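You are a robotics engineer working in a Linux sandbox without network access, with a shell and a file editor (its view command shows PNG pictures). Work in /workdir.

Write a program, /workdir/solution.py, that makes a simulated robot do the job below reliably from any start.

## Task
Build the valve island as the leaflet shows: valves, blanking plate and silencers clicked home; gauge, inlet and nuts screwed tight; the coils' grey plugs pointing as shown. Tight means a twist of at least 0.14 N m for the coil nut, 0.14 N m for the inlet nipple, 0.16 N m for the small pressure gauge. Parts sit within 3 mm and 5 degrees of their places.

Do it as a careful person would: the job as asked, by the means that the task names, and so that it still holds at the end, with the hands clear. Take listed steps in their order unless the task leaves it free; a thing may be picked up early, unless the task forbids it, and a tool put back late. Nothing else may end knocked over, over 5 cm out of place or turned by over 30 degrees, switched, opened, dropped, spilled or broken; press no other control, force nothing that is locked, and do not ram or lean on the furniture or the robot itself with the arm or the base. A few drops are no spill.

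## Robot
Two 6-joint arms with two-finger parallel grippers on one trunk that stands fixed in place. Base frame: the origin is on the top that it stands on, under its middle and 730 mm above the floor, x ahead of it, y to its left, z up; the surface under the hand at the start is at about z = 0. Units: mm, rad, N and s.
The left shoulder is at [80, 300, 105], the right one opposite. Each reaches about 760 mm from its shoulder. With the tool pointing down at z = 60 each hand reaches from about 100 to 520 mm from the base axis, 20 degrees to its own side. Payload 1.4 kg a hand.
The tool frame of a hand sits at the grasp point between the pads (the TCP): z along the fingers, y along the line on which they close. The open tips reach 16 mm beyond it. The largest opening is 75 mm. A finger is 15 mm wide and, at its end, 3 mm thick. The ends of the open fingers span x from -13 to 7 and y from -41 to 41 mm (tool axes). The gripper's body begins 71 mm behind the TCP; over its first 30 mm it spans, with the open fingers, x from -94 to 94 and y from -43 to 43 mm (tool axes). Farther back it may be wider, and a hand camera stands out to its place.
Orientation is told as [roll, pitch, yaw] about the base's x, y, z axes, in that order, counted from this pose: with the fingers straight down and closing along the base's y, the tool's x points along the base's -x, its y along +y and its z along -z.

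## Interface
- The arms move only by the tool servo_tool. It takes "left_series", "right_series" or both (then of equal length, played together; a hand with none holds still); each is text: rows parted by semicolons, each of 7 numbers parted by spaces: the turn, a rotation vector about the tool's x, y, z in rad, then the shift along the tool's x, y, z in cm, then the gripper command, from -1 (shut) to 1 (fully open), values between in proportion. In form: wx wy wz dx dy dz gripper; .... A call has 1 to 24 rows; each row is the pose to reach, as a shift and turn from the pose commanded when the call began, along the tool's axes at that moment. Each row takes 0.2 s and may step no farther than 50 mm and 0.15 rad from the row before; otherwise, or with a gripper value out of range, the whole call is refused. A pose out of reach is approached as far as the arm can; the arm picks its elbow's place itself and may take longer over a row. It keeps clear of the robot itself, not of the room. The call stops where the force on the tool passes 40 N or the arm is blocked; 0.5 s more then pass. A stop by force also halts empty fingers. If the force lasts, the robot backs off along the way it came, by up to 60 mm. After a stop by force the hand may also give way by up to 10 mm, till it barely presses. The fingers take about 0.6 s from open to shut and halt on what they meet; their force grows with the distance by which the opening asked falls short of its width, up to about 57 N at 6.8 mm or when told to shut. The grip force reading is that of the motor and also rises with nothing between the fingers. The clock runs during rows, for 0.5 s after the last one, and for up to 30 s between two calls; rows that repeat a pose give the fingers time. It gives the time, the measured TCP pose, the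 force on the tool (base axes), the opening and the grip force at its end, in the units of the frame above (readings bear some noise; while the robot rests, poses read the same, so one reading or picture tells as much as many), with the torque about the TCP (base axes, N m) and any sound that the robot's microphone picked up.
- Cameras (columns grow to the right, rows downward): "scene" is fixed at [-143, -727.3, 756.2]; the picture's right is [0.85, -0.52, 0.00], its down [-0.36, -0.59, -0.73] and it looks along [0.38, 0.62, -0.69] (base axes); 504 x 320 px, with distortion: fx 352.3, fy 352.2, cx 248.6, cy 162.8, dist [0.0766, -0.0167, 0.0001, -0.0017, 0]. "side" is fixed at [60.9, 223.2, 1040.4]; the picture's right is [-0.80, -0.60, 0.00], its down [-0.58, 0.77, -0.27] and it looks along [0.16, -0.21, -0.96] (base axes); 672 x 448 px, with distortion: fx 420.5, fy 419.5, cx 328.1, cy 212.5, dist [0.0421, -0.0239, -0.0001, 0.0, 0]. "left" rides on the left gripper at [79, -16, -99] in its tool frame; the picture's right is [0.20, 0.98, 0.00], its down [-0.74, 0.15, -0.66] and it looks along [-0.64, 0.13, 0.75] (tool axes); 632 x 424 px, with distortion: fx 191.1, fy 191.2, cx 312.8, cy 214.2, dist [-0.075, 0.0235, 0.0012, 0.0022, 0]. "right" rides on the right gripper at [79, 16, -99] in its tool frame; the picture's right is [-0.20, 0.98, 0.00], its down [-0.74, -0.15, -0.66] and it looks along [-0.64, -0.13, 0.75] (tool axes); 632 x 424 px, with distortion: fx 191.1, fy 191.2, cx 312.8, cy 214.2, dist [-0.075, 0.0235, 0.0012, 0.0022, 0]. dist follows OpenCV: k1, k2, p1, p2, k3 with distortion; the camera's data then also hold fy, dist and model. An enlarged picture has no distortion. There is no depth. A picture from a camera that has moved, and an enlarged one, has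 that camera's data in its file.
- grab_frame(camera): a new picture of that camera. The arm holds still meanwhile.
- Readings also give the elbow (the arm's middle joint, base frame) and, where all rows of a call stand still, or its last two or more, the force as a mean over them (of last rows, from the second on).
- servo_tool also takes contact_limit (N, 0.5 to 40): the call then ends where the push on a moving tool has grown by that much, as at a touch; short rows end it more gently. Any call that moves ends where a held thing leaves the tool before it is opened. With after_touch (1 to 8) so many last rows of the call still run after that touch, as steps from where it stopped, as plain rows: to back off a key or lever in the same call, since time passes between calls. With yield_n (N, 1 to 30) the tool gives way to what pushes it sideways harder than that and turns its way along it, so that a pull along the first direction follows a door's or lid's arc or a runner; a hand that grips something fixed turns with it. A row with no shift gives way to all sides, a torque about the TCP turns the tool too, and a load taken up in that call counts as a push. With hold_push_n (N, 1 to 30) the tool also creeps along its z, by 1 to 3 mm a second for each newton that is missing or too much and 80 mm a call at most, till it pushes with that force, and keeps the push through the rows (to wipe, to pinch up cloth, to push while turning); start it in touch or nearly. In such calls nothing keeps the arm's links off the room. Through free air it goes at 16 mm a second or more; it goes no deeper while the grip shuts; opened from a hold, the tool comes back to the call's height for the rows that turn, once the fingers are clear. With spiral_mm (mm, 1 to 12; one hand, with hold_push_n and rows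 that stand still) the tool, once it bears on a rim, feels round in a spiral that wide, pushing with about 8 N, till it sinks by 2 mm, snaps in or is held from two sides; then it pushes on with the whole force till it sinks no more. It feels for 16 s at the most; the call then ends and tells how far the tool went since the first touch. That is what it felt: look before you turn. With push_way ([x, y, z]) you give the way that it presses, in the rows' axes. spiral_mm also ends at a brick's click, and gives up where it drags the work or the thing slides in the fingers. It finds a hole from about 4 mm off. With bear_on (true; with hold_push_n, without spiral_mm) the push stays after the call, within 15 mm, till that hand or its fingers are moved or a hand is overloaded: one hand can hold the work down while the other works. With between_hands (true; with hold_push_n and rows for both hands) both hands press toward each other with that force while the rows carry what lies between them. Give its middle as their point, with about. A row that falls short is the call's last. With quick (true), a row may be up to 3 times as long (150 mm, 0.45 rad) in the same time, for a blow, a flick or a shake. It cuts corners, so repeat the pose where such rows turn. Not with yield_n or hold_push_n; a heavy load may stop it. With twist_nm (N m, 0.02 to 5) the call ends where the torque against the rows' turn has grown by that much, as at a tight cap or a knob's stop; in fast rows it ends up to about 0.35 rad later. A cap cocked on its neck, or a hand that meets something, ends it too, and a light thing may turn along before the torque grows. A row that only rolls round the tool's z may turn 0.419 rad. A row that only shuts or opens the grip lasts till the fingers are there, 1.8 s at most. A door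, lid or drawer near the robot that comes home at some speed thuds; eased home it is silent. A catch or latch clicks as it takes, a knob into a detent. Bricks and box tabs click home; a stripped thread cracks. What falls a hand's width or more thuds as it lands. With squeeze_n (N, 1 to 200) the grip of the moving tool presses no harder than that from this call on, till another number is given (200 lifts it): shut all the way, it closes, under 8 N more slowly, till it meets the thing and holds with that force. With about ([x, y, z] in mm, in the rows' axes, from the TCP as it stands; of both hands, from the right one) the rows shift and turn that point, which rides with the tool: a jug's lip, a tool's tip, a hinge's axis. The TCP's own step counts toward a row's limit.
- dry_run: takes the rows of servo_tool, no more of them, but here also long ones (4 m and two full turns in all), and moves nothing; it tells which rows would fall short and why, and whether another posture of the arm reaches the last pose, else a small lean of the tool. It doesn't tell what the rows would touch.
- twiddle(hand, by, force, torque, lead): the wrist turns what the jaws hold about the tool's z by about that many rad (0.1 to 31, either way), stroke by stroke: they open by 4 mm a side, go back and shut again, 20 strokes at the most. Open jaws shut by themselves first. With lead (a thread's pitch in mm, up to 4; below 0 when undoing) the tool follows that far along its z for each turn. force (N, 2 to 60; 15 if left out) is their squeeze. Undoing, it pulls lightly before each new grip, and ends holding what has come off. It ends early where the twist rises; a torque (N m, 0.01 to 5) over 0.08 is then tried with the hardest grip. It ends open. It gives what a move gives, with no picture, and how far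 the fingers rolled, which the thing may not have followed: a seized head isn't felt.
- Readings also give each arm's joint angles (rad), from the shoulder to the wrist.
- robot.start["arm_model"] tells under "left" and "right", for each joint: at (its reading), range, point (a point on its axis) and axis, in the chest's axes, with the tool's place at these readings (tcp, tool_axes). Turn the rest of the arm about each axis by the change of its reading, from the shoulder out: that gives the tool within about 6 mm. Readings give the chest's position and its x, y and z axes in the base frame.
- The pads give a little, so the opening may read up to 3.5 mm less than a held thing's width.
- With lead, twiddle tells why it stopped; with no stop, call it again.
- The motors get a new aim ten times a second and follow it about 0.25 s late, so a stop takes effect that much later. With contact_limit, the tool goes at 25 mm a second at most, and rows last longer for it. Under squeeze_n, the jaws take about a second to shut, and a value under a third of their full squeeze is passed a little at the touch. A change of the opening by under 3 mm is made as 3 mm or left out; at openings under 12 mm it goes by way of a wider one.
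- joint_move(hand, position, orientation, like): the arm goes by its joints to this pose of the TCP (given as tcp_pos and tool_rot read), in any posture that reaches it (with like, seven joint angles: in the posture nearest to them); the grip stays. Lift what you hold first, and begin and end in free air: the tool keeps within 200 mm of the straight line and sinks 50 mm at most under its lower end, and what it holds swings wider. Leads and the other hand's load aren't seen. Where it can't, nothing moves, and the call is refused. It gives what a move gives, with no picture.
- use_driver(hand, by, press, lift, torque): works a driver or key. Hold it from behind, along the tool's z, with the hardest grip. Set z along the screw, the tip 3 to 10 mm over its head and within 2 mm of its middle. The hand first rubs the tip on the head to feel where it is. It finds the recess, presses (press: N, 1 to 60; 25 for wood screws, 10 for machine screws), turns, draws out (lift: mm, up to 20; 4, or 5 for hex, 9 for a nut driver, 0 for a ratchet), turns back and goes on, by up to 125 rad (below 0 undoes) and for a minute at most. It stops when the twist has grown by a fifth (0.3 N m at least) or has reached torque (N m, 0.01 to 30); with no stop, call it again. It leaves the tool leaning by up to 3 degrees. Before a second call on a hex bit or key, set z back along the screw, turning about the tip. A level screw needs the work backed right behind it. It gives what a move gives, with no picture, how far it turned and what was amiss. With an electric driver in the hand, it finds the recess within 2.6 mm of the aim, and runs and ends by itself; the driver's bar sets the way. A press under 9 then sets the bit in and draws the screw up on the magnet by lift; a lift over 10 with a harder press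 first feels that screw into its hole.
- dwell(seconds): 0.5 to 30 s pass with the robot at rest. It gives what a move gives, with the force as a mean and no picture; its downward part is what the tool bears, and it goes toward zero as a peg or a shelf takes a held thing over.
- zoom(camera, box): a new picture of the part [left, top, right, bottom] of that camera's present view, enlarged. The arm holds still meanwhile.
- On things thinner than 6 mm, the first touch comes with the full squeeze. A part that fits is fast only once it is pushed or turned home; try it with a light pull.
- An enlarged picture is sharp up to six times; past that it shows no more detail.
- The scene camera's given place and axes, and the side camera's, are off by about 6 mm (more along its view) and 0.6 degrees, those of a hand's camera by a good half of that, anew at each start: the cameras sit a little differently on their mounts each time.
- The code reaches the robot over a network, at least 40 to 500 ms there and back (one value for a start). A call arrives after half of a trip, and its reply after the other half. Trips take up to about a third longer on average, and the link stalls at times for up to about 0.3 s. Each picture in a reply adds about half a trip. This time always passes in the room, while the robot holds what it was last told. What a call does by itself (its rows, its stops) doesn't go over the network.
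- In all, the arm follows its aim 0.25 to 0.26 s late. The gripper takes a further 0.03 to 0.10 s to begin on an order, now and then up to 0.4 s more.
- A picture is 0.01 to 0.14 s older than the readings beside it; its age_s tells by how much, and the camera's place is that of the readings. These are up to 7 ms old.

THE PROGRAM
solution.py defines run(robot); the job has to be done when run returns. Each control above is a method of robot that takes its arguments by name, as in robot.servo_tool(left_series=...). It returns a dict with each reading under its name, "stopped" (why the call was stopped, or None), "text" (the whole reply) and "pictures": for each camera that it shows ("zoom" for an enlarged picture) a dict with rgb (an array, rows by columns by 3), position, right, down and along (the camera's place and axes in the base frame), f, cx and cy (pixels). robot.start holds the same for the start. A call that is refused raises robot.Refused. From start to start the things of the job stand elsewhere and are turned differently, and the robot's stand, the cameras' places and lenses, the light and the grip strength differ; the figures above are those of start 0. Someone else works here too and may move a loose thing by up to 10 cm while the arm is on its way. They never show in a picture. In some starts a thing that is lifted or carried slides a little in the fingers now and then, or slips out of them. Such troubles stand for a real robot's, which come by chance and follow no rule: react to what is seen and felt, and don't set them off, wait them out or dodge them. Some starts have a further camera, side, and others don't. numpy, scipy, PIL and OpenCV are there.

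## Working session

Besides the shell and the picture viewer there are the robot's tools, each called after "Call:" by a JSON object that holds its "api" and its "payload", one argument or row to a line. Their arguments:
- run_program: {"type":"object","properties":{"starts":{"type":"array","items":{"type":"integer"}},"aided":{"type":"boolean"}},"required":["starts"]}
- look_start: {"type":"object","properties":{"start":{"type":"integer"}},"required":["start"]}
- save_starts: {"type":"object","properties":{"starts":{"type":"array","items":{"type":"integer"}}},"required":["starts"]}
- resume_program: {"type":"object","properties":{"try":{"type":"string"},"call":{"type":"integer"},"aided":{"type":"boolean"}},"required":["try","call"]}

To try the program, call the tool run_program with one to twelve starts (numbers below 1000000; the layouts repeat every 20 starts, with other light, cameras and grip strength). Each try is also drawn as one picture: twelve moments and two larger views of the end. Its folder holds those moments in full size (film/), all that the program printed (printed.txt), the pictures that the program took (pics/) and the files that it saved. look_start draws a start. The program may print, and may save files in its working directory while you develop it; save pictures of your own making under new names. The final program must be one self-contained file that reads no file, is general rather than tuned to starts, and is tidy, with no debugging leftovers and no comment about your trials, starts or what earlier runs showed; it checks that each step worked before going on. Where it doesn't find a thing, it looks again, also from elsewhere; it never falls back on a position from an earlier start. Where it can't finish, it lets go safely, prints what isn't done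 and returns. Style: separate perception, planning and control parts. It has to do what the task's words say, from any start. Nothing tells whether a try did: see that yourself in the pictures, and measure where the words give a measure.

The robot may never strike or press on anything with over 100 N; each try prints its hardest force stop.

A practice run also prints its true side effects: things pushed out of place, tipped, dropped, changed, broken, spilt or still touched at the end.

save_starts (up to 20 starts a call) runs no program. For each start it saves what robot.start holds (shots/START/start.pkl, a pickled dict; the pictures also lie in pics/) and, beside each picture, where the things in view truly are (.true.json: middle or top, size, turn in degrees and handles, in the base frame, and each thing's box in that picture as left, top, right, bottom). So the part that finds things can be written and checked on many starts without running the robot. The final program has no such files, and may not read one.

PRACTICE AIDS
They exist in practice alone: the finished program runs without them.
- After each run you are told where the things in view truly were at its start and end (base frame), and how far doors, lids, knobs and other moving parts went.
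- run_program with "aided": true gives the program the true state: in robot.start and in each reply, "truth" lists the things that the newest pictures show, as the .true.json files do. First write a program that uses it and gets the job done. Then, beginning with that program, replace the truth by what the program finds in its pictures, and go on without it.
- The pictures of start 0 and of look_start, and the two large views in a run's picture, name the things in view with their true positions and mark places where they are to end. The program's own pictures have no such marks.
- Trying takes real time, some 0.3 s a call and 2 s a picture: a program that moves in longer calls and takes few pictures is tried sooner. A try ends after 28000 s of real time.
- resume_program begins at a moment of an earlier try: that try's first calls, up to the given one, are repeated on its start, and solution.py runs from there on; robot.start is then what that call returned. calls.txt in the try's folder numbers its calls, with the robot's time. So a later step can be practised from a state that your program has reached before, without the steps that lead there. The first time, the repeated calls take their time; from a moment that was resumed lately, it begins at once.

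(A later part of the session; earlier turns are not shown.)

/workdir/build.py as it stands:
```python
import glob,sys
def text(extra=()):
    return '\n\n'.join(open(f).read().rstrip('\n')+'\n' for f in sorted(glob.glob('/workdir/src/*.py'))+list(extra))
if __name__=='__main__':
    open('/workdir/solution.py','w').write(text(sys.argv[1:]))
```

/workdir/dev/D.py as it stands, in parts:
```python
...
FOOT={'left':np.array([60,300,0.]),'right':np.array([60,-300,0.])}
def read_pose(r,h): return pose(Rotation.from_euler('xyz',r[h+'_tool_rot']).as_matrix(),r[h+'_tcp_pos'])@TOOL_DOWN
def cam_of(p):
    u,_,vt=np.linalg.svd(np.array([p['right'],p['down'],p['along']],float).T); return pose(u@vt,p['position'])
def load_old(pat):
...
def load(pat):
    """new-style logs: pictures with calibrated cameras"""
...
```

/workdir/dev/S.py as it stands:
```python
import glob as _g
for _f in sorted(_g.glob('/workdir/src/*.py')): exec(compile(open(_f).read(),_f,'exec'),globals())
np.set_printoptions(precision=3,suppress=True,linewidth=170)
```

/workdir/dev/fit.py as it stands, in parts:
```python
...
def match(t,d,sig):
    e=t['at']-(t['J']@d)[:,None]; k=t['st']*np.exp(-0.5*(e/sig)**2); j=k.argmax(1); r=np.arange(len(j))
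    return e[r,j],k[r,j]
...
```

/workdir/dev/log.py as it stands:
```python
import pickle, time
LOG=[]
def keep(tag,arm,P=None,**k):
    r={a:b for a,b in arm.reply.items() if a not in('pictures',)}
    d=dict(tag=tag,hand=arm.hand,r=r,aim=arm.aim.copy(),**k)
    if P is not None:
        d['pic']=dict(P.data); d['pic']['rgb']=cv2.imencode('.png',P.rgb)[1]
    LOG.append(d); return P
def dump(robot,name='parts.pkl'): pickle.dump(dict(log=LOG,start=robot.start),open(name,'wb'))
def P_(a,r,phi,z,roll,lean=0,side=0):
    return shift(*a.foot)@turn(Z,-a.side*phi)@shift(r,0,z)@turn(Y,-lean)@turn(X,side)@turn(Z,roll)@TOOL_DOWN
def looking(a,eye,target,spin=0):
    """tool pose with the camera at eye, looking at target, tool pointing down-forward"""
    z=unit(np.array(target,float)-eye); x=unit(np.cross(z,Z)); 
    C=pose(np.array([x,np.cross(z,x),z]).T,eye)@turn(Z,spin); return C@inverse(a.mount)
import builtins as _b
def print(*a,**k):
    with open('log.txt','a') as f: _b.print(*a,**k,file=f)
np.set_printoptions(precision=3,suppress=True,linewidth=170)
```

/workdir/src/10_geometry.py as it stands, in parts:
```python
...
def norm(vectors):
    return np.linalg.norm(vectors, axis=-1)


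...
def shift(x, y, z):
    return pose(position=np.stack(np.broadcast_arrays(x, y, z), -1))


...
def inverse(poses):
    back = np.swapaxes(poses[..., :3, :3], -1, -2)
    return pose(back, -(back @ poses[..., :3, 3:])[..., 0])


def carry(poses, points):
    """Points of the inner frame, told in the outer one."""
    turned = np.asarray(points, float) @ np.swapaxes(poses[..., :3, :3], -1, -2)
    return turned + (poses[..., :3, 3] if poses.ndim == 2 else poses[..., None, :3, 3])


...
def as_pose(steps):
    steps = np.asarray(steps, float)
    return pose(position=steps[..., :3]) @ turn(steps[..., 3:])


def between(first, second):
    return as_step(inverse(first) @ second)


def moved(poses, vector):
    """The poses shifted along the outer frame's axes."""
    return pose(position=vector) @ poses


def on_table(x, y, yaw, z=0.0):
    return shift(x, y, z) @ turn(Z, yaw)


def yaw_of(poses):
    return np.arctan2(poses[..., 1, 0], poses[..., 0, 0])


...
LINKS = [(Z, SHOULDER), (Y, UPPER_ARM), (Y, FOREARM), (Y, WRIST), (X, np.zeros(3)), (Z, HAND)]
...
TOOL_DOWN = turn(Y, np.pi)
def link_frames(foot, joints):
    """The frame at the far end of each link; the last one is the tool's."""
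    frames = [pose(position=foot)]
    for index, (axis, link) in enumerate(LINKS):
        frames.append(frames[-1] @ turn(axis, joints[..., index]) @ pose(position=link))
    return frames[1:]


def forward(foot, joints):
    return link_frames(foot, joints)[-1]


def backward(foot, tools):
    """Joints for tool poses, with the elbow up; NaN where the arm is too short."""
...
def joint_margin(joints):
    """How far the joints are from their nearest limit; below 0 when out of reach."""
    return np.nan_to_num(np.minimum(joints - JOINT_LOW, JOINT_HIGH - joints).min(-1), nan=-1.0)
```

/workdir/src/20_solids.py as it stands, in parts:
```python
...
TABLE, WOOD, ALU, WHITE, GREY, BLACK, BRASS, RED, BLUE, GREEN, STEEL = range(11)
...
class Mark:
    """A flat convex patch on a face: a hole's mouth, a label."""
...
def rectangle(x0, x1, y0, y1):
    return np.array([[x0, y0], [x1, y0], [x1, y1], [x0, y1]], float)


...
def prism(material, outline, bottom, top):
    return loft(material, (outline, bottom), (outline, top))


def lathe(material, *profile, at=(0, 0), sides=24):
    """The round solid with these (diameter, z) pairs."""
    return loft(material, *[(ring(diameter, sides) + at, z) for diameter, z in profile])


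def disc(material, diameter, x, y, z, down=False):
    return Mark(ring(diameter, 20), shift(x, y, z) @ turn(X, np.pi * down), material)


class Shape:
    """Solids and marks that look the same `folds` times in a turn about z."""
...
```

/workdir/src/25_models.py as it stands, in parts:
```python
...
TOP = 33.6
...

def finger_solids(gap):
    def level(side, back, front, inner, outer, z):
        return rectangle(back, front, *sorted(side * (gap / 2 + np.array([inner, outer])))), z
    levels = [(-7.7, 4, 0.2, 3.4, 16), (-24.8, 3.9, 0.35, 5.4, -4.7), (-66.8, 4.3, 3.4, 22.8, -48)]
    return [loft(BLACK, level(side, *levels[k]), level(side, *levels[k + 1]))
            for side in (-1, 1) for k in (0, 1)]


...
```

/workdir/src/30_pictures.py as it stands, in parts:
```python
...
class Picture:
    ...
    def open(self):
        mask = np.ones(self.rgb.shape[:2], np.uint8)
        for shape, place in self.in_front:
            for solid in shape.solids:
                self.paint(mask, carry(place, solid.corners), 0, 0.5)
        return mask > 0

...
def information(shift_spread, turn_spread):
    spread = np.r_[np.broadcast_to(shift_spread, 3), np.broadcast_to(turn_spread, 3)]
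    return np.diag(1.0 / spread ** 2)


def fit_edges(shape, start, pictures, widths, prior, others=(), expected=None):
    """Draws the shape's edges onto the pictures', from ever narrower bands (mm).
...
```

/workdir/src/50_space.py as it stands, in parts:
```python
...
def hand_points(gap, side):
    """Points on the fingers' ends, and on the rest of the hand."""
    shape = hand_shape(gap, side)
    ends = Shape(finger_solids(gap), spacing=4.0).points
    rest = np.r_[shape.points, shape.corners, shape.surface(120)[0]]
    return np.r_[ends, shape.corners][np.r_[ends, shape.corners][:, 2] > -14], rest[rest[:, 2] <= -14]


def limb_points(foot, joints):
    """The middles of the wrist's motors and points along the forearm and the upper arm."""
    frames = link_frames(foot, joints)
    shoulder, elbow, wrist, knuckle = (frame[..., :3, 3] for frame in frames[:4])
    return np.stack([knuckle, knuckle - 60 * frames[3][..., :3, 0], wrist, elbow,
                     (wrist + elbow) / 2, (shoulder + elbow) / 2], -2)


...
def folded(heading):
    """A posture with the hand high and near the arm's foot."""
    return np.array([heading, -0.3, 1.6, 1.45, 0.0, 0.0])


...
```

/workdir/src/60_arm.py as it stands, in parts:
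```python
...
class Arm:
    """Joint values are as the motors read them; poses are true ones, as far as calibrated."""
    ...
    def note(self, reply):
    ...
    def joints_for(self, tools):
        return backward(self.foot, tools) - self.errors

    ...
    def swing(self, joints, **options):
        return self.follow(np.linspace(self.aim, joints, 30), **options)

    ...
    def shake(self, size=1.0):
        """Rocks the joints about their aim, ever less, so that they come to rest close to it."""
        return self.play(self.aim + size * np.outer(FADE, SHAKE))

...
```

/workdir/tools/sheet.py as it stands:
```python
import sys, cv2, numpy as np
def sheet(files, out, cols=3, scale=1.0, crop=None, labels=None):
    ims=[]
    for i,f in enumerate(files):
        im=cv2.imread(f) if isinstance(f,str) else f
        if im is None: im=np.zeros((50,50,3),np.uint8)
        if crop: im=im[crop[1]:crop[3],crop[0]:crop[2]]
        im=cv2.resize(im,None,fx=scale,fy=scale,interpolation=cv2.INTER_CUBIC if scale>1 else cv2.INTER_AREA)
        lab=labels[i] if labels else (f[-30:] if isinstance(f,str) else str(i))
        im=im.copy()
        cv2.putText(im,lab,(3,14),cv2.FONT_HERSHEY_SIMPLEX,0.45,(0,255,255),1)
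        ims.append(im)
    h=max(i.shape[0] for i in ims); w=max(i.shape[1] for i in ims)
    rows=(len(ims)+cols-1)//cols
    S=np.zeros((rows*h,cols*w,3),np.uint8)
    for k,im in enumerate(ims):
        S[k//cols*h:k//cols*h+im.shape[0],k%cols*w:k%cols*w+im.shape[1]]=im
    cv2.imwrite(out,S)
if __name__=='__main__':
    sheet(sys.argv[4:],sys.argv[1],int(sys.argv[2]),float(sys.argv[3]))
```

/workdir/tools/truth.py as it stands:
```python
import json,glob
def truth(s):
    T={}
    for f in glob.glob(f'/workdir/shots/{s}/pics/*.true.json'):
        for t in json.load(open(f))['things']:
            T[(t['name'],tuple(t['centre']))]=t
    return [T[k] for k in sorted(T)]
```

View /tmp/a.png

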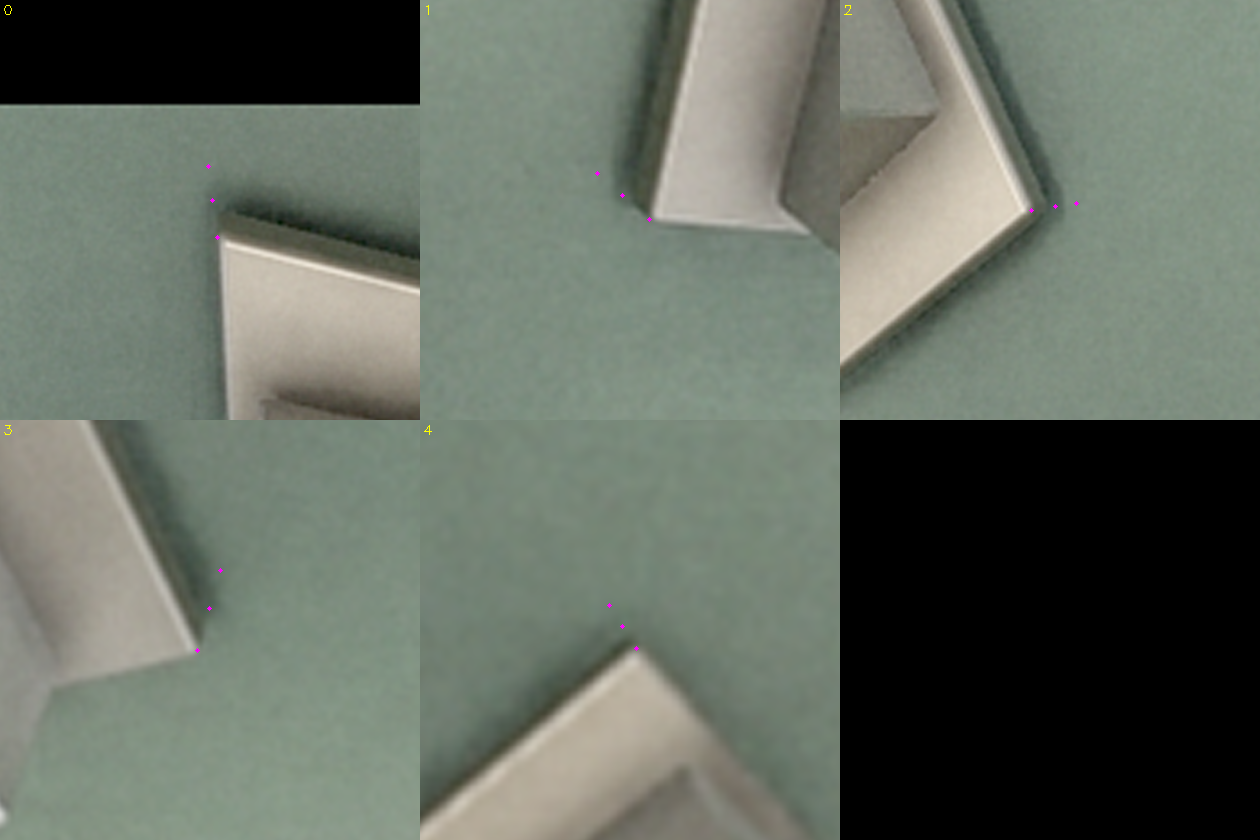

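```bash
cd /workdir; python - <<'E'
import re
s=open('src/25_models.py').read()
new='''TOP, STUD_TOP = 32.0, 40.0
STATIONS = (-75.0, -33.0, 9.0, 51.0)
GAUGE_PORT, SILENCER_PORT, INLET_PORT = -122.0, 88.0, 124.0


def manifold_shape():
    places = [(x, y) for x in STATIONS for y in (-15, 15)]
    studs = [lathe(BRASS, (7.95, TOP), (7.95, 38.6), (5.8, STUD_TOP), at=at, sides=16) for at in places]
    ports = [disc(STEEL, size, x, y, TOP) for size, x, y in
             [(11.2, GAUGE_PORT, 0), (14.5, INLET_PORT, 0),
              (6.8, SILENCER_PORT, -21), (6.8, SILENCER_PORT, 21)]]
    tag = Mark(rectangle(112.1, 136.1, -32, -14.1), shift(0, 0, TOP), BLUE)
    return Shape([prism(ALU, rectangle(-145.5, 145.5, -49.5, 49.5), 0.5, 6),
                  prism(ALU, rectangle(-141.55, 141.55, -33.55, 33.55), 6, TOP - 0.2), *studs],
                 [tag, *ports], 4)


MANIFOLD = manifold_shape()


'''
s=new+s[s.index('def finger_solids'):]
open('src/25_models.py','w').write(s)
E
cat > dev/c1.py <<'E'
import sys; sys.path[:0]=['dev']
from D import *
rng=np.random.default_rng(0); out=[]
meta=pickle.load(open('dev/cal_meta.pkl','rb'))
L=load_old('runs/005_start*/cal.pkl'); G=[l['P'].camera@m['C'] if m['sc']>.55 else None for l,m in zip(L,meta)]
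L2=[l for l in load('runs/011_start49/parts.pkl') if l['tag'] in('cal','detail','over')]
for l,g in zip(L+L2,G+[l['res']['man'] for l in L2]):
    if g is None: continue
    st=[g@as_pose(s) for s in np.r_[np.zeros((1,6)),rng.normal(size=(4,6))*[2,2,2,.01,.01,.005]]]
    f=max((fit_edges(MANIFOLD,s,[l['P']],(3,1.5,.7,.4,.3),information(10,.05)) for s in st),key=lambda f:f.share)
    h=l['hand']; gm=inverse(read_pose(l['r'],h))@cam_of(l['pic'])
    out.append(dict(run=l['run'],hand=h,q=l['q'],C=inverse(l['P'].camera)@f.place,info=f.information,share=f.share,aim=l.get('aim'),gm=gm,age=l['pic'].get('age_s'),tag=l.get('tag'),fm=l['res']['fmounts'][l['i']] if 'res' in l else None))
pickle.dump(out,open('/tmp/cal.pkl','wb'))
from collections import Counter
print(Counter((o['run'],o['hand']) for o in out),np.percentile([o['share'] for o in out],[5,50,95]))
E
time python dev/c1.py
cat > dev/c2.py <<'E'
import sys; sys.path[:0]=['dev']
from D import *
from scipy.optimize import least_squares
np.set_printoptions(precision=3,suppress=True,linewidth=170)
O=[o for o in pickle.load(open('/tmp/cal.pkl','rb')) if o['share']>.6]
def grav(q):
    F=link_frames(np.zeros(3),q); org=[np.zeros(q.shape[:-1]+(3,))]+[f[...,:3,3] for f in F[:-1]]
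    ms=[0,1.2,1.0,.4,.35,.9]; com=[(org[i]+F[i][...,:3,3])/2 for i in range(6)]; com[5]=carry(F[5],[[-40,0,-100]])[...,0,:]
    return np.stack([sum((np.cross(com[k]-org[i],[0,0,-9.81e-3*ms[k]])*(F[i][...,:3,:3]@LINKS[i][0])).sum(-1) for k in range(i,6)) for i in range(6)],-1)
for run in sorted({o['run'] for o in O}):
  for h in('left','right'):
    S=[o for o in O if o['run']==run and o['hand']==h]
    if len(S)<6: continue
    q=np.array([o['q'] for o in S]); C=np.array([o['C'] for o in S]); gm=S[0]['gm']; g=grav(q); dq=np.sign(np.diff(q,axis=0,prepend=q[:1]))
    W=np.array([np.linalg.inv(np.linalg.cholesky(4*np.linalg.inv(o['info'])+np.linalg.inv(information(.4,.002)))) for o in S])
    T0=(forward(FOOT[h],q)@gm@C)[0]
    for name,use in(('base',()),('grav',(0,)),('grav+sign',(0,1)),('grav+sign+scale',(0,1,2))):
        def raw(x):
            e=x[:6]+(0 in use)*x[18:24]*g+(1 in use)*x[24:30]*np.where(np.abs(g)>.25,np.sign(g),-dq)+(2 in use)*x[30:36]*(q-q.mean(0))
            return between(on_table(x[12]+T0[0,3],x[13]+T0[1,3],x[14]+yaw_of(T0)),forward(FOOT[h],q+e)@gm@as_pose(x[6:12])@C)
        def res(x): return np.r_[(W@raw(x)[...,None]).ravel(),x[:6]/.05,x[6:9]/5,x[9:12]/.008,x[15:18],x[18:24]/.03,x[24:30]/.01,x[30:36]/.02]
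        r=least_squares(res,np.zeros(36),x_scale='jac',loss='soft_l1',f_scale=2); x=r.x
        print(run[5:16],h[0],len(S),name,'chi %.0f'%(2*r.cost),'rms',raw(x).std(0).round(4), x[18:36].reshape(3,6)[use[-1]] if use else x[:6])
E
python dev/c2.py
```

```text
Counter({('runs/005_start26/cal.pkl', 'left'): 40, ('runs/005_start26/cal.pkl', 'right'): 40, ('runs/005_start32/cal.pkl', 'left'): 40, ('runs/005_start32/cal.pkl', 'right'): 40, ('runs/011_start49/parts.pkl', 'left'): 12, ('runs/011_start49/parts.pkl', 'right'): 11}) [0.678 0.773 0.885]
005_start26 l 40 base chi 536 rms [1.205 0.761 0.917 0.003 0.006 0.004] [-0.    -0.001  0.03   0.033  0.027 -0.026]
005_start26 l 40 grav chi 418 rms [0.921 0.604 0.989 0.004 0.004 0.004] [ 0.     0.001 -0.001  0.015  0.026 -0.013]
005_start26 l 40 grav+sign chi 366 rms [0.914 0.587 0.96  0.003 0.004 0.004] [ 0.002 -0.     0.     0.     0.001  0.   ]
005_start26 l 40 grav+sign+scale chi 359 rms [0.891 0.596 0.959 0.003 0.004 0.004] [ 0.001  0.022  0.003  0.002 -0.005  0.001]
005_start26 r 40 base chi 652 rms [1.017 0.989 0.935 0.005 0.003 0.004] [ 0.    -0.006  0.011 -0.03   0.034 -0.023]
005_start26 r 40 grav chi 530 rms [0.816 0.758 0.858 0.006 0.004 0.004] [ 0.     0.002 -0.004  0.009  0.004 -0.011]
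005_start26 r 40 grav+sign chi 373 rms [0.569 0.544 0.821 0.006 0.003 0.002] [ 0.003  0.005  0.    -0.     0.001 -0.   ]
005_start26 r 40 grav+sign+scale chi 361 rms [0.571 0.513 0.837 0.005 0.003 0.002] [ 0.002 -0.004 -0.003 -0.005  0.004  0.001]
005_start32 l 40 base chi 353 rms [0.46  0.741 0.582 0.005 0.002 0.003] [ 0.     0.004 -0.003 -0.038  0.013  0.003]
005_start32 l 40 grav chi 316 rms [0.349 0.717 0.512 0.005 0.002 0.003] [0.    0.001 0.001 0.004 0.003 0.004]
005_start32 l 40 grav+sign chi 270 rms [0.404 0.578 0.567 0.004 0.002 0.003] [ 0.002  0.    -0.001 -0.     0.002 -0.   ]
005_start32 l 40 grav+sign+scale chi 266 rms [0.381 0.57  0.567 0.004 0.002 0.003] [ 0.004  0.006  0.    -0.001  0.004 -0.   ]
005_start32 r 40 base chi 645 rms [0.817 0.902 1.079 0.006 0.003 0.003] [-0.     0.004  0.012  0.025  0.02  -0.047]
005_start32 r 40 grav chi 533 rms [0.782 0.636 0.996 0.007 0.003 0.003] [ 0.     0.001 -0.     0.01   0.007  0.007]
005_start32 r 40 grav+sign chi 463 rms [0.62  0.604 1.007 0.007 0.003 0.003] [ 0.002 -0.     0.     0.001  0.001  0.002]
005_start32 r 40 grav+sign+scale chi 437 rms [0.619 0.59  0.984 0.007 0.003 0.003] [ 0.003 -0.001 -0.002  0.007  0.014  0.001]
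011_start49 l 12 base chi 206 rms [0.878 1.214 1.201 0.005 0.004 0.003] [ 0.     0.004  0.013  0.025  0.012 -0.006]
011_start49 l 12 grav chi 189 rms [0.78  1.206 0.943 0.005 0.004 0.003] [ 0.     0.002 -0.     0.003  0.006 -0.021]
011_start49 l 12 grav+sign chi 137 rms [0.686 1.16  0.582 0.005 0.003 0.004] [ 0.002  0.007  0.002 -0.     0.002 -0.001]
011_start49 l 12 grav+sign+scale chi 132 rms [0.753 0.939 0.493 0.004 0.003 0.004] [-0.     0.006  0.003  0.01   0.015  0.   ]
011_start49 r 11 base chi 117 rms [0.897 0.769 0.871 0.006 0.005 0.003] [0.    0.004 0.015 0.055 0.038 0.005]
011_start49 r 11 grav chi 86 rms [0.677 0.554 0.821 0.006 0.004 0.003] [ 0.     0.001  0.009 -0.001  0.007 -0.013]
011_start49 r 11 grav+sign chi 65 rms [0.526 0.379 0.857 0.005 0.003 0.003] [ 0.002 -0.    -0.002 -0.     0.004  0.001]
011_start49 r 11 grav+sign+scale chi 60 rms [0.391 0.358 0.819 0.005 0.003 0.003] [ 0.006  0.003 -0.002 -0.002 -0.01  -0.   ]
real	0m27.735s
user	0m26.608s
sys	0m0.923s
```

```bash
cd /workdir; cat > /tmp/v.py <<'E'
import sys; sys.path.insert(0,'dev')
from D import *
L=load_old('runs/006_start*/parts.pkl')
print(len(L),L[0].keys())
from collections import Counter
print(Counter((l['run'][9:16],str(l.get('name',l.get('tag')))) for l in L))
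E
python /tmp/v.py; ls runs/007_start26 runs/007_start26/pics | head -30
```

```text
132 dict_keys(['hand', 'tag', 'r', 'pic', 'run', 'start', 'P', 'T', 'q'])
Counter({('start26', 'fingers'): 16, ('start27', 'fingers'): 16, ('start35', 'fingers'): 16, ('start26', 'coil nut'): 9, ('start27', 'coil nut'): 9, ('start35', 'coil nut'): 9, ('start26', 'silencer'): 6, ('start27', 'silencer'): 6, ('start35', 'silencer'): 6, ('start26', 'blue valve'): 3, ('start26', 'blanking plate'): 3, ('start26', 'inlet nipple'): 3, ('start26', 'small pressure gauge'): 3, ('start27', 'blue valve'): 3, ('start27', 'green valve'): 3, ('start27', 'blanking plate'): 3, ('start27', 'inlet nipple'): 3, ('start27', 'small pressure gauge'): 3, ('start35', 'blanking plate'): 3, ('start35', 'inlet nipple'): 3, ('start35', 'small pressure gauge'): 3, ('start26', 'green valve'): 2, ('start35', 'red valve'): 1})
runs/007_start26:
calls.txt
film
film.png
pics
printed.txt
solution.py

runs/007_start26/pics:
000_left.json
000_left.png
000_right.json
000_right.png
000_scene.json
000_scene.png
000_side.json
000_side.png
002_zoom.json
002_zoom.png
004_zoom.json
004_zoom.png
006_zoom.json
006_zoom.png
009_zoom.json
009_zoom.png
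011_zoom.json
011_zoom.png
014_zoom.json
014_zoom.png
016_zoom.json
```

```bash
cd /workdir; python - <<'E'
import sys; sys.path.insert(0,'dev')
from D import *
names=set()
for s in range(20):
    T=truth(s); names|={t['name'] for t in T}
    def g(n): 
        t=[t for t in T if n in t['name']]
        return (t[0]['centre'][:2],t[0]['yaw']) if t else None
    print(s,g('valve board'),g('fittings'),g('manifold'),g('leaflet'))
print(names)
for t in truth(0)+truth(3):
    if any(k in t['name'] for k in('leaf','plug','lead','fittings','stand')): print({k:v for k,v in t.items() if k!='box'})
E
```

```text
0 ([315.0, 215.0], -90.0) None ([238.0, -82.0], -2.0) None
1 ([365.0, 215.0], -90.0) None ([344.0, -73.0], 175.0) None
2 ([325.0, 254.0], -93.0) None ([242.0, -84.0], -13.0) None
3 ([365.0, 315.0], -89.0) None ([311.0, -5.0], -102.0) None
4 None ([265.0, -305.0], -90.0) ([261.0, 55.0], 152.0) None
5 ([279.0, 305.0], -88.0) None ([246.0, -3.0], -141.0) None
6 ([315.0, 265.0], -90.0) None ([259.0, -1.0], -170.0) None
7 None ([365.0, -305.0], -90.0) ([284.0, 45.0], -13.0) None
8 ([367.0, 299.0], -88.0) None ([334.0, -33.0], -3.0) None
9 ([356.0, 314.0], -88.0) None ([303.0, 49.0], 1.0) None
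10 ([318.0, 310.0], -90.0) None ([232.0, 6.0], 139.0) None
11 ([365.0, 265.0], -90.0) None ([370.0, -76.0], -173.0) None
12 ([365.0, 315.0], -90.0) None ([317.0, -1.0], 139.0) None
13 None ([264.0, -460.0], -87.0) ([224.0, -122.0], 175.0) None
14 ([365.0, 315.0], -90.0) None ([359.0, 11.0], 113.0) None
15 ([317.0, 361.0], -89.0) ([315.0, -255.0], -90.0) ([289.0, 45.0], -9.0) None
16 None ([310.0, -314.0], -93.0) ([307.0, 20.0], -174.0) None
17 ([350.0, 269.0], -90.0) None ([286.0, -60.0], -42.0) None
18 ([365.0, 215.0], -90.0) None ([291.0, -67.0], 177.0) None
19 ([365.0, 215.0], -90.0) None ([285.0, -107.0], -125.0) None
{'inlet nipple', 'green valve', 'silencer', 'small pressure gauge', 'red valve', 'valve manifold', 'blanking plate', 'solenoid coil', 'coil nut', 'blue valve', 'valve board', 'fittings board'}
```

```bash
cd /workdir; python - <<'E'
import sys,re; sys.path.insert(0,'dev')
from D import *
np.set_printoptions(precision=2,suppress=True,linewidth=170)
D=pickle.load(open('runs/011_start50/parts.pkl','rb')); n=0
for l in D['log']:
    if 'r' not in l: continue
    t=l['r']['text']; h=l['hand']; q=backward(FOOT[h],read_pose(l['r'],h))
    if ('leant' in t or 'reach' in t or l['r']['stopped'] or np.abs(q-l['aim']).max()>.05) and n<4:
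        n+=1; print(l['tag'],h,'aim',l['aim'],'at',q,forward(FOOT[h],q)[:3,3]); print('   ',[x for x in t.split('\n') if not re.match(r'(left|right|chest|time)[_ ]\w+.*: [\[\d]',x)])
E
```

```text
cal left aim [-0.11 -1.12  2.53  1.36  0.54 -1.84] at [-0.81 -1.21  2.48  1.2  -0.01 -1.78] [130.6 165.8 145.6]
    ["left hand out of reach, approached as far as the arm can: row 4 (row 4: the arm would meet the robot's body; short by 1.0 mm and 0.07 rad)"]
cal left aim [-1.02  0.22  1.44  1.26 -0.04 -1.79] at [-1.58  0.28  1.58  1.25 -0.59 -1.82] [115.3 -64.2 111.7]
    []
cal left aim [-0.79  0.21  1.59  1.15  0.59  1.56] at [-1.54  0.28  1.57  1.24 -0.5  -1.24] [112.9 -41.4 107.1]
    ["left hand out of reach, approached as far as the arm can: row 1 (row 1: the arm would meet the robot's body; short by 4.0 mm and 0.087 rad)"]
cal left aim [-0.96 -0.63  2.37  0.72  0.24  1.84] at [-1.54  0.54  1.15  1.53 -0.45 -1.1 ] [108.5 -67.7 124.8]
    ['left hand out of reach, approached as far as the arm can: row 3 (row 3: joint 4 at its end (1 is at the shoulder); short by 10.0 mm and 0.07 rad)']
```

```bash
cd /workdir; python - <<'E'
import sys; sys.path.insert(0,'dev')
from D import *
for s in range(20):
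    T=[t for t in truth(s) if 'board' not in t['name'] and 'manif' not in t['name']]
    r=[min(np.hypot(t['centre'][0]-60,t['centre'][1]-y) for y in(300,-300)) for t in T]
    o=np.argsort(r)
    print(s,len(T),[(T[i]['name'].split()[-1],int(r[i]),T[i]['tilt']) for i in list(o[:2])+list(o[-2:])])
E
```

```text
0 14 [('valve', 168, 90), ('nut', 169, 0), ('gauge', 387, 0), ('coil', 445, 24)]
1 14 [('valve', 198, 90), ('nut', 207, 0), ('coil', 447, 90), ('nut', 461, 0)]
2 14 [('valve', 154, 90), ('nut', 186, 0), ('coil', 376, 0), ('coil', 393, 0)]
3 14 [('nut', 233, 0), ('valve', 238, 90), ('gauge', 416, 0), ('coil', 442, 0)]
4 14 [('valve', 157, 90), ('valve', 160, 0), ('coil', 339, 0), ('nipple', 356, 81)]
5 14 [('nut', 135, 0), ('nut', 168, 0), ('coil', 342, 0), ('nipple', 372, 90)]
6 14 [('nut', 146, 0), ('valve', 179, 90), ('silencer', 387, 91), ('coil', 398, 0)]
7 14 [('valve', 242, 90), ('valve', 260, 0), ('coil', 459, 90), ('gauge', 461, 0)]
8 14 [('nut', 213, 0), ('valve', 215, 90), ('nipple', 448, 90), ('silencer', 495, 91)]
9 14 [('nut', 206, 0), ('valve', 222, 90), ('silencer', 449, 91), ('coil', 456, 22)]
10 14 [('valve', 197, 90), ('valve', 197, 74), ('plate', 385, 0), ('silencer', 406, 91)]
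11 14 [('nut', 215, 0), ('nut', 225, 0), ('nipple', 442, 90), ('gauge', 476, 0)]
12 14 [('nut', 214, 0), ('valve', 234, 90), ('plate', 416, 0), ('coil', 473, 90)]
13 14 [('nut', 140, 0), ('valve', 143, 90), ('gauge', 345, 0), ('silencer', 367, 92)]
14 14 [('valve', 204, 90), ('nut', 238, 0), ('coil', 417, 0), ('gauge', 435, 0)]
15 13 [('silencer', 194, 91), ('valve', 195, 90), ('coil', 373, 0), ('nut', 421, 38)]
16 14 [('valve', 165, 90), ('valve', 172, 90), ('coil', 373, 0), ('gauge', 391, 0)]
17 14 [('nut', 216, 0), ('valve', 248, 90), ('coil', 436, 5), ('silencer', 451, 91)]
18 14 [('nut', 208, 0), ('nut', 220, 0), ('gauge', 478, 90), ('silencer', 480, 91)]
19 14 [('nut', 209, 0), ('valve', 217, 90), ('coil', 463, 0), ('coil', 466, 90)]
```

```bash
cd /workdir; cat > dev/e3.py <<'E'
def run(robot):
    rng=np.random.default_rng(1); out=[]
    arms=[Arm(robot,'left'),Arm(robot,'right')]
    for a in arms: a.swing(folded(a.side*.3),hold=2)
    a=arms[0]
    try:
        for mode,n in(('self',350),('pole',150)):
            a.swing(a.joints_for(P_(a,260,0 if mode=='self' else .7,150,0)),hold=2); T0=forward(a.foot,a.aim); k=0
            while k<n:
                d=rng.normal(size=2)*.4
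                if mode=='self': T=P_(a,rng.uniform(40,190),rng.uniform(-.6,.6),rng.uniform(10,220),rng.uniform(-2.05,2.05),*d)
                else: T=P_(a,rng.uniform(200,380),rng.uniform(1.2,1.75),rng.uniform(10,220),rng.uniform(-2.05,2.05),*d)
                s=between(T0,T); u=np.linspace(0,1,30)[:,None]; q=backward(a.foot,T0@as_pose(u*s))
                if joint_margin(q).min()<.02 or np.abs(np.diff(q,axis=0)).max()>.3: continue
                k+=1; r=robot.dry_run(left_series=' '.join('%.5f'%v for v in np.r_[s[3:],s[:3]/10,1]))
                out.append((mode,T0,s,r['text']))
                if k<4: print(r['text'][-300:], list(r.keys())[:8])
        q=a.joints_for(P_(a,300,.2,150,.5,.2,.1)); T=forward(a.foot,q)
        for dz in(0,1):
            r=a.note(robot.joint_move(hand='left',position=list(T[:3,3]+dz),orientation=list(Rotation.from_matrix((T@inverse(TOOL_DOWN))[:3,:3]).as_euler('xyz'))))
            print(r['time_s'],r['text'][-200:]); a.aim=backward(a.foot,moved(T,[dz]*3)); print(a.joints-a.aim); a.shake(); print(a.joints-a.aim)
    finally: pickle.dump(out,open('dry.pkl','wb'))
E
python build.py dev/log.py dev/e3.py
```

```text
(no output)
```

Call:
{"api": "run_program", "payload": {
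  "starts": [20]
}}

```text
start 20: the program ran to its end; ended at 83 s after 508 calls; force stops 0; side effects: none; picture: runs/012_start20/film.png
truly, at the start (base frame, mm): valve manifold middle [238.0, -82.0, 20.0], turned -2.0 degrees; solenoid coil middle [421.0, 224.0, 23.0], turned -171.0 degrees; solenoid coil middle [364.0, 167.0, 23.0], turned 113.0 degrees; solenoid coil middle [463.0, 109.0, 17.0], turned -57.0 degrees; blue valve middle [285.0, 160.0, 22.0], turned -107.0 degrees; coil nut middle [292.0, -348.0, 15.0], turned 32.0 degrees; red valve middle [228.0, 312.0, 22.0], turned 82.0 degrees; coil nut middle [229.0, -306.0, 15.0], turned 176.0 degrees; green valve middle [270.0, 215.0, 43.0], turned -90.0 degrees; coil nut middle [337.0, -353.0, 15.0], turned 33.0 degrees; blanking plate middle [271.0, -516.0, 17.0], turned -153.0 degrees; silencer middle [395.0, -470.0, 17.0], turned 155.0 degrees; silencer middle [303.0, -441.0, 17.0], turned 134.0 degrees; inlet nipple middle [411.0, -292.0, 12.0], turned 42.0 degrees; small pressure gauge middle [430.0, -415.0, 27.0], turned 97.0 degrees; valve board middle [315.0, 215.0, 10.0], turned -90.0 degrees
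truly, at the end (base frame, mm): valve manifold middle [238.0, -82.0, 20.0], turned -2.0 degrees; solenoid coil middle [421.0, 224.0, 23.0], turned -171.0 degrees; solenoid coil middle [364.0, 167.0, 23.0], turned 113.0 degrees; solenoid coil middle [463.0, 109.0, 17.0], turned -57.0 degrees; blue valve middle [285.0, 160.0, 22.0], turned -107.0 degrees; coil nut middle [292.0, -348.0, 15.0], turned 32.0 degrees; red valve middle [228.0, 312.0, 22.0], turned 82.0 degrees; coil nut middle [229.0, -306.0, 15.0], turned 176.0 degrees; green valve middle [270.0, 215.0, 43.0], turned -90.0 degrees; coil nut middle [337.0, -353.0, 15.0], turned 33.0 degrees; blanking plate middle [271.0, -516.0, 17.0], turned -153.0 degrees; silencer middle [395.0, -470.0, 17.0], turned 155.0 degrees; silencer middle [303.0, -441.0, 17.0], turned 134.0 degrees; inlet nipple middle [411.0, -292.0, 12.0], turned 42.0 degrees; small pressure gauge middle [430.0, -415.0, 27.0], turned 97.0 degrees; valve board middle [315.0, 215.0, 10.0], turned -90.0 degrees
```

```bash
cd /workdir; cut -c1-330 runs/012_start20/log.txt; python - <<'E'
import pickle,re
from collections import Counter
O=pickle.load(open('runs/012_start20/dry.pkl','rb'))
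for k,v in Counter((m,re.sub(r'[-\d.]+','#',t[-330:])) for m,T,s,t in O).most_common(6): print(v,k)
print([t for m,T,s,t in O if 'body' in t][0])
E
```

```text
left hand would fall short: row 1 (row 1: the arm would meet the robot's body; short by 76.0 mm and 0.314 rad; no clear posture reaches the last pose from here) ['stopped', 'text', 'left hand would fall short', 'pictures']
left hand would fall short: row 1 (row 1: the arm would meet the robot's body; short by 37.0 mm and 0.07 rad; no clear posture reaches the last pose from here; it does with the tool turned by [-0.471, 0.175, 0.122] rad about the base axes) ['stopped', 'text', 'left hand would fall short', 'pictures']
every row is in reach ['stopped', 'text', 'every row is in reach', 'pictures']
every row is in reach ['stopped', 'text', 'every row is in reach', 'pictures']
every row is in reach ['stopped', 'text', 'every row is in reach', 'pictures']
every row is in reach ['stopped', 'text', 'every row is in reach', 'pictures']
75.3 ht_joint angles: [-0.298, -0.291, 0.0, 1.593, 1.443, 1.573, 0.003]
right_elbow: [6.1, -284.1, 358.0]
chest position: [-0.0, -0.0, 105.1]
chest axes: [[1.0, 0.0, 0.0], [0.0, 1.0, 0.0], [0.0, 0.0, 1.0]]
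[-0.002  0.007 -0.003  0.     0.004  0.008]
[-0.001  0.002  0.     0.003 -0.    -0.002]
79.6 ht_joint angles: [-0.298, -0.291, 0.0, 1.593, 1.443, 1.573, 0.003]
right_elbow: [5.8, -283.1, 357.8]
chest position: [-0.0, -0.0, 105.1]
chest axes: [[1.0, 0.0, 0.0], [0.0, 1.0, 0.0], [0.0, 0.0, 1.0]]
[-0.003 -0.001  0.008 -0.001 -0.001 -0.005]
[ 0.002  0.001  0.007 -0.001  0.004  0.005]
209 ('self', 'every row is in reach')
96 ('pole', 'every row is in reach')
85 ('self', "left hand would fall short: row # (row #: the arm would meet the robot's body; short by # mm and # rad; no clear posture reaches the last pose from here)")
55 ('self', "left hand would fall short: row # (row #: the arm would meet the robot's body; short by # mm and # rad; no clear posture reaches the last pose from here; it does with the tool turned by [#, #, #] rad about the base axes)")
27 ('pole', "left hand would fall short: row # (row #: the arm would meet the robot's body; short by # mm and # rad; no clear posture reaches the last pose from here; it does with the tool turned by [#, #, #] rad about the base axes)")
26 ('pole', "left hand would fall short: row # (row #: the arm would meet the robot's body; short by # mm and # rad; no clear posture reaches the last pose from here)")
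left hand would fall short: row 1 (row 1: the arm would meet the robot's body; short by 76.0 mm and 0.314 rad; no clear posture reaches the last pose from here)
```

```bash
cd /workdir; cat > /tmp/v.py <<'E'
import sys,re; sys.path.insert(0,'dev')
from D import *
np.set_printoptions(precision=0,suppress=True,linewidth=170)
O=pickle.load(open('runs/012_start20/dry.pkl','rb')); foot=FOOT['left']
HP=np.r_[hand_points(75,1)[0],hand_points(75,1)[1]]
def seg(p,a,b):
    d=b-a; t=np.clip((p-a)@d/(d@d),0,1); return norm(p-a-t[:,None]*d).min()
def dist(q):
    F=link_frames(foot,q); P=carry(F[-1],HP); sh,el,wr,kn=(f[:3,3] for f in F[:4]); lp=limb_points(foot,q)[:3]
    fo=el+F[2][:3,:3]@[-60,0,30]
    return [seg(P,foot,foot+[0,0,105]),seg(P,sh,el),seg(P,fo,wr-F[2][:3,2]*60),seg(P,np.zeros(3),Z*900),seg(lp,np.zeros(3),Z*900),seg(lp,sh,el)]
B=[];Fr=[]
for m,T,s,t in O:
    k=re.search(r'short by ([\d.]+) mm',t)
    u=1-float(k[1])/norm(s[:3]) if k else 1
    q=backward(foot,T@as_pose(s*u)); (B if k else Fr).append([m=='pole']+dist(q)+list(q*100))
B=np.array(B);Fr=np.array(Fr)
print('free min',Fr[:,1:7].min(0),np.percentile(Fr[:,1:7],2,0))
for m in(0,1):
    b=B[B[:,0]==m]; print(np.percentile(b[:,1:7],[0,25,50,75,100],0))
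b=B[B[:,0]==0]; print(b[np.argsort(-np.minimum(b[:,1]-10,b[:,2]))][:8])
b=B[B[:,0]==1]; print(b[np.argsort(-np.minimum(b[:,4],b[:,5]-30))][:8])
E
python /tmp/v.py
```

```text
free min [34. 36. 61.  1. 27. 83.] [ 62.  43.  62.   3.  51. 127.]
[[ 50.  31.  63. 179. 247. 126.]
 [ 66.  41.  69. 249. 325. 168.]
 [ 70.  47.  74. 274. 363. 182.]
 [ 76.  50.  79. 297. 398. 192.]
 [ 99.  59.  94. 329. 482. 203.]]
[[109.  89.  63.   1.  15. 190.]
 [185. 140.  72.   3.  59. 236.]
 [208. 165.  78.  12.  84. 248.]
 [232. 188.  89.  23. 120. 252.]
 [288. 246. 105.  53. 171. 252.]]
[[  0.  66.  59.  88. 248. 315. 139. -29. -62. 268.  79. -50. -61.]
 [  0.  65.  54.  94. 229. 265. 146. -73. -75. 270.  63. -46.  48.]
 [  0.  72.  54.  84. 285. 317. 190. -37. -47. 241.  98. -39.  29.]
 [  0.  74.  54.  82. 251. 285. 182. -59. -48. 243. 104. -33.  37.]
 [  0.  69.  53.  87. 255. 315. 126. -17. -88. 268.  97.   4. 129.]
 [  0.  73.  53.  82. 213. 286. 160. -56. -68. 251. 109.  -4.  70.]
 [  0.  63.  53.  82. 321. 370. 155.  22. -61. 254. 108.   6.  70.]
 [  0.  73.  53.  88. 269. 305. 197. -47. -42. 243.  83. -43. -18.]]
[[   1.  213.  200.   96.   53.  171.  215. -117.    0.  236.   49.   46.  -92.]
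 [   1.  200.  108.   63.   48.  144.  248. -134.   56.  170.  148.   15.   -6.]
 [   1.  221.  157.   79.   45.  122.  252. -146.   49.  167.  116.   -2.   23.]
 [   1.  139.  120.   90.   43.   85.  230. -149.   -0.  223.   88.  -13.  -42.]
 [   1.  213.  154.   79.   39.  160.  252. -129.   35.  176.  112.   36.   -7.]
 [   1.  191.  106.   66.   36.   88.  247. -149.   33.  180.  141.  -22.   31.]
 [   1.  146.  126.   90.   35.   85.  190. -171.  -51.  245.   85.  -24. -163.]
 [   1.  181.  157.   89.   34.  169.  241. -119.   10.  212.   70.   62.  -17.]]
```

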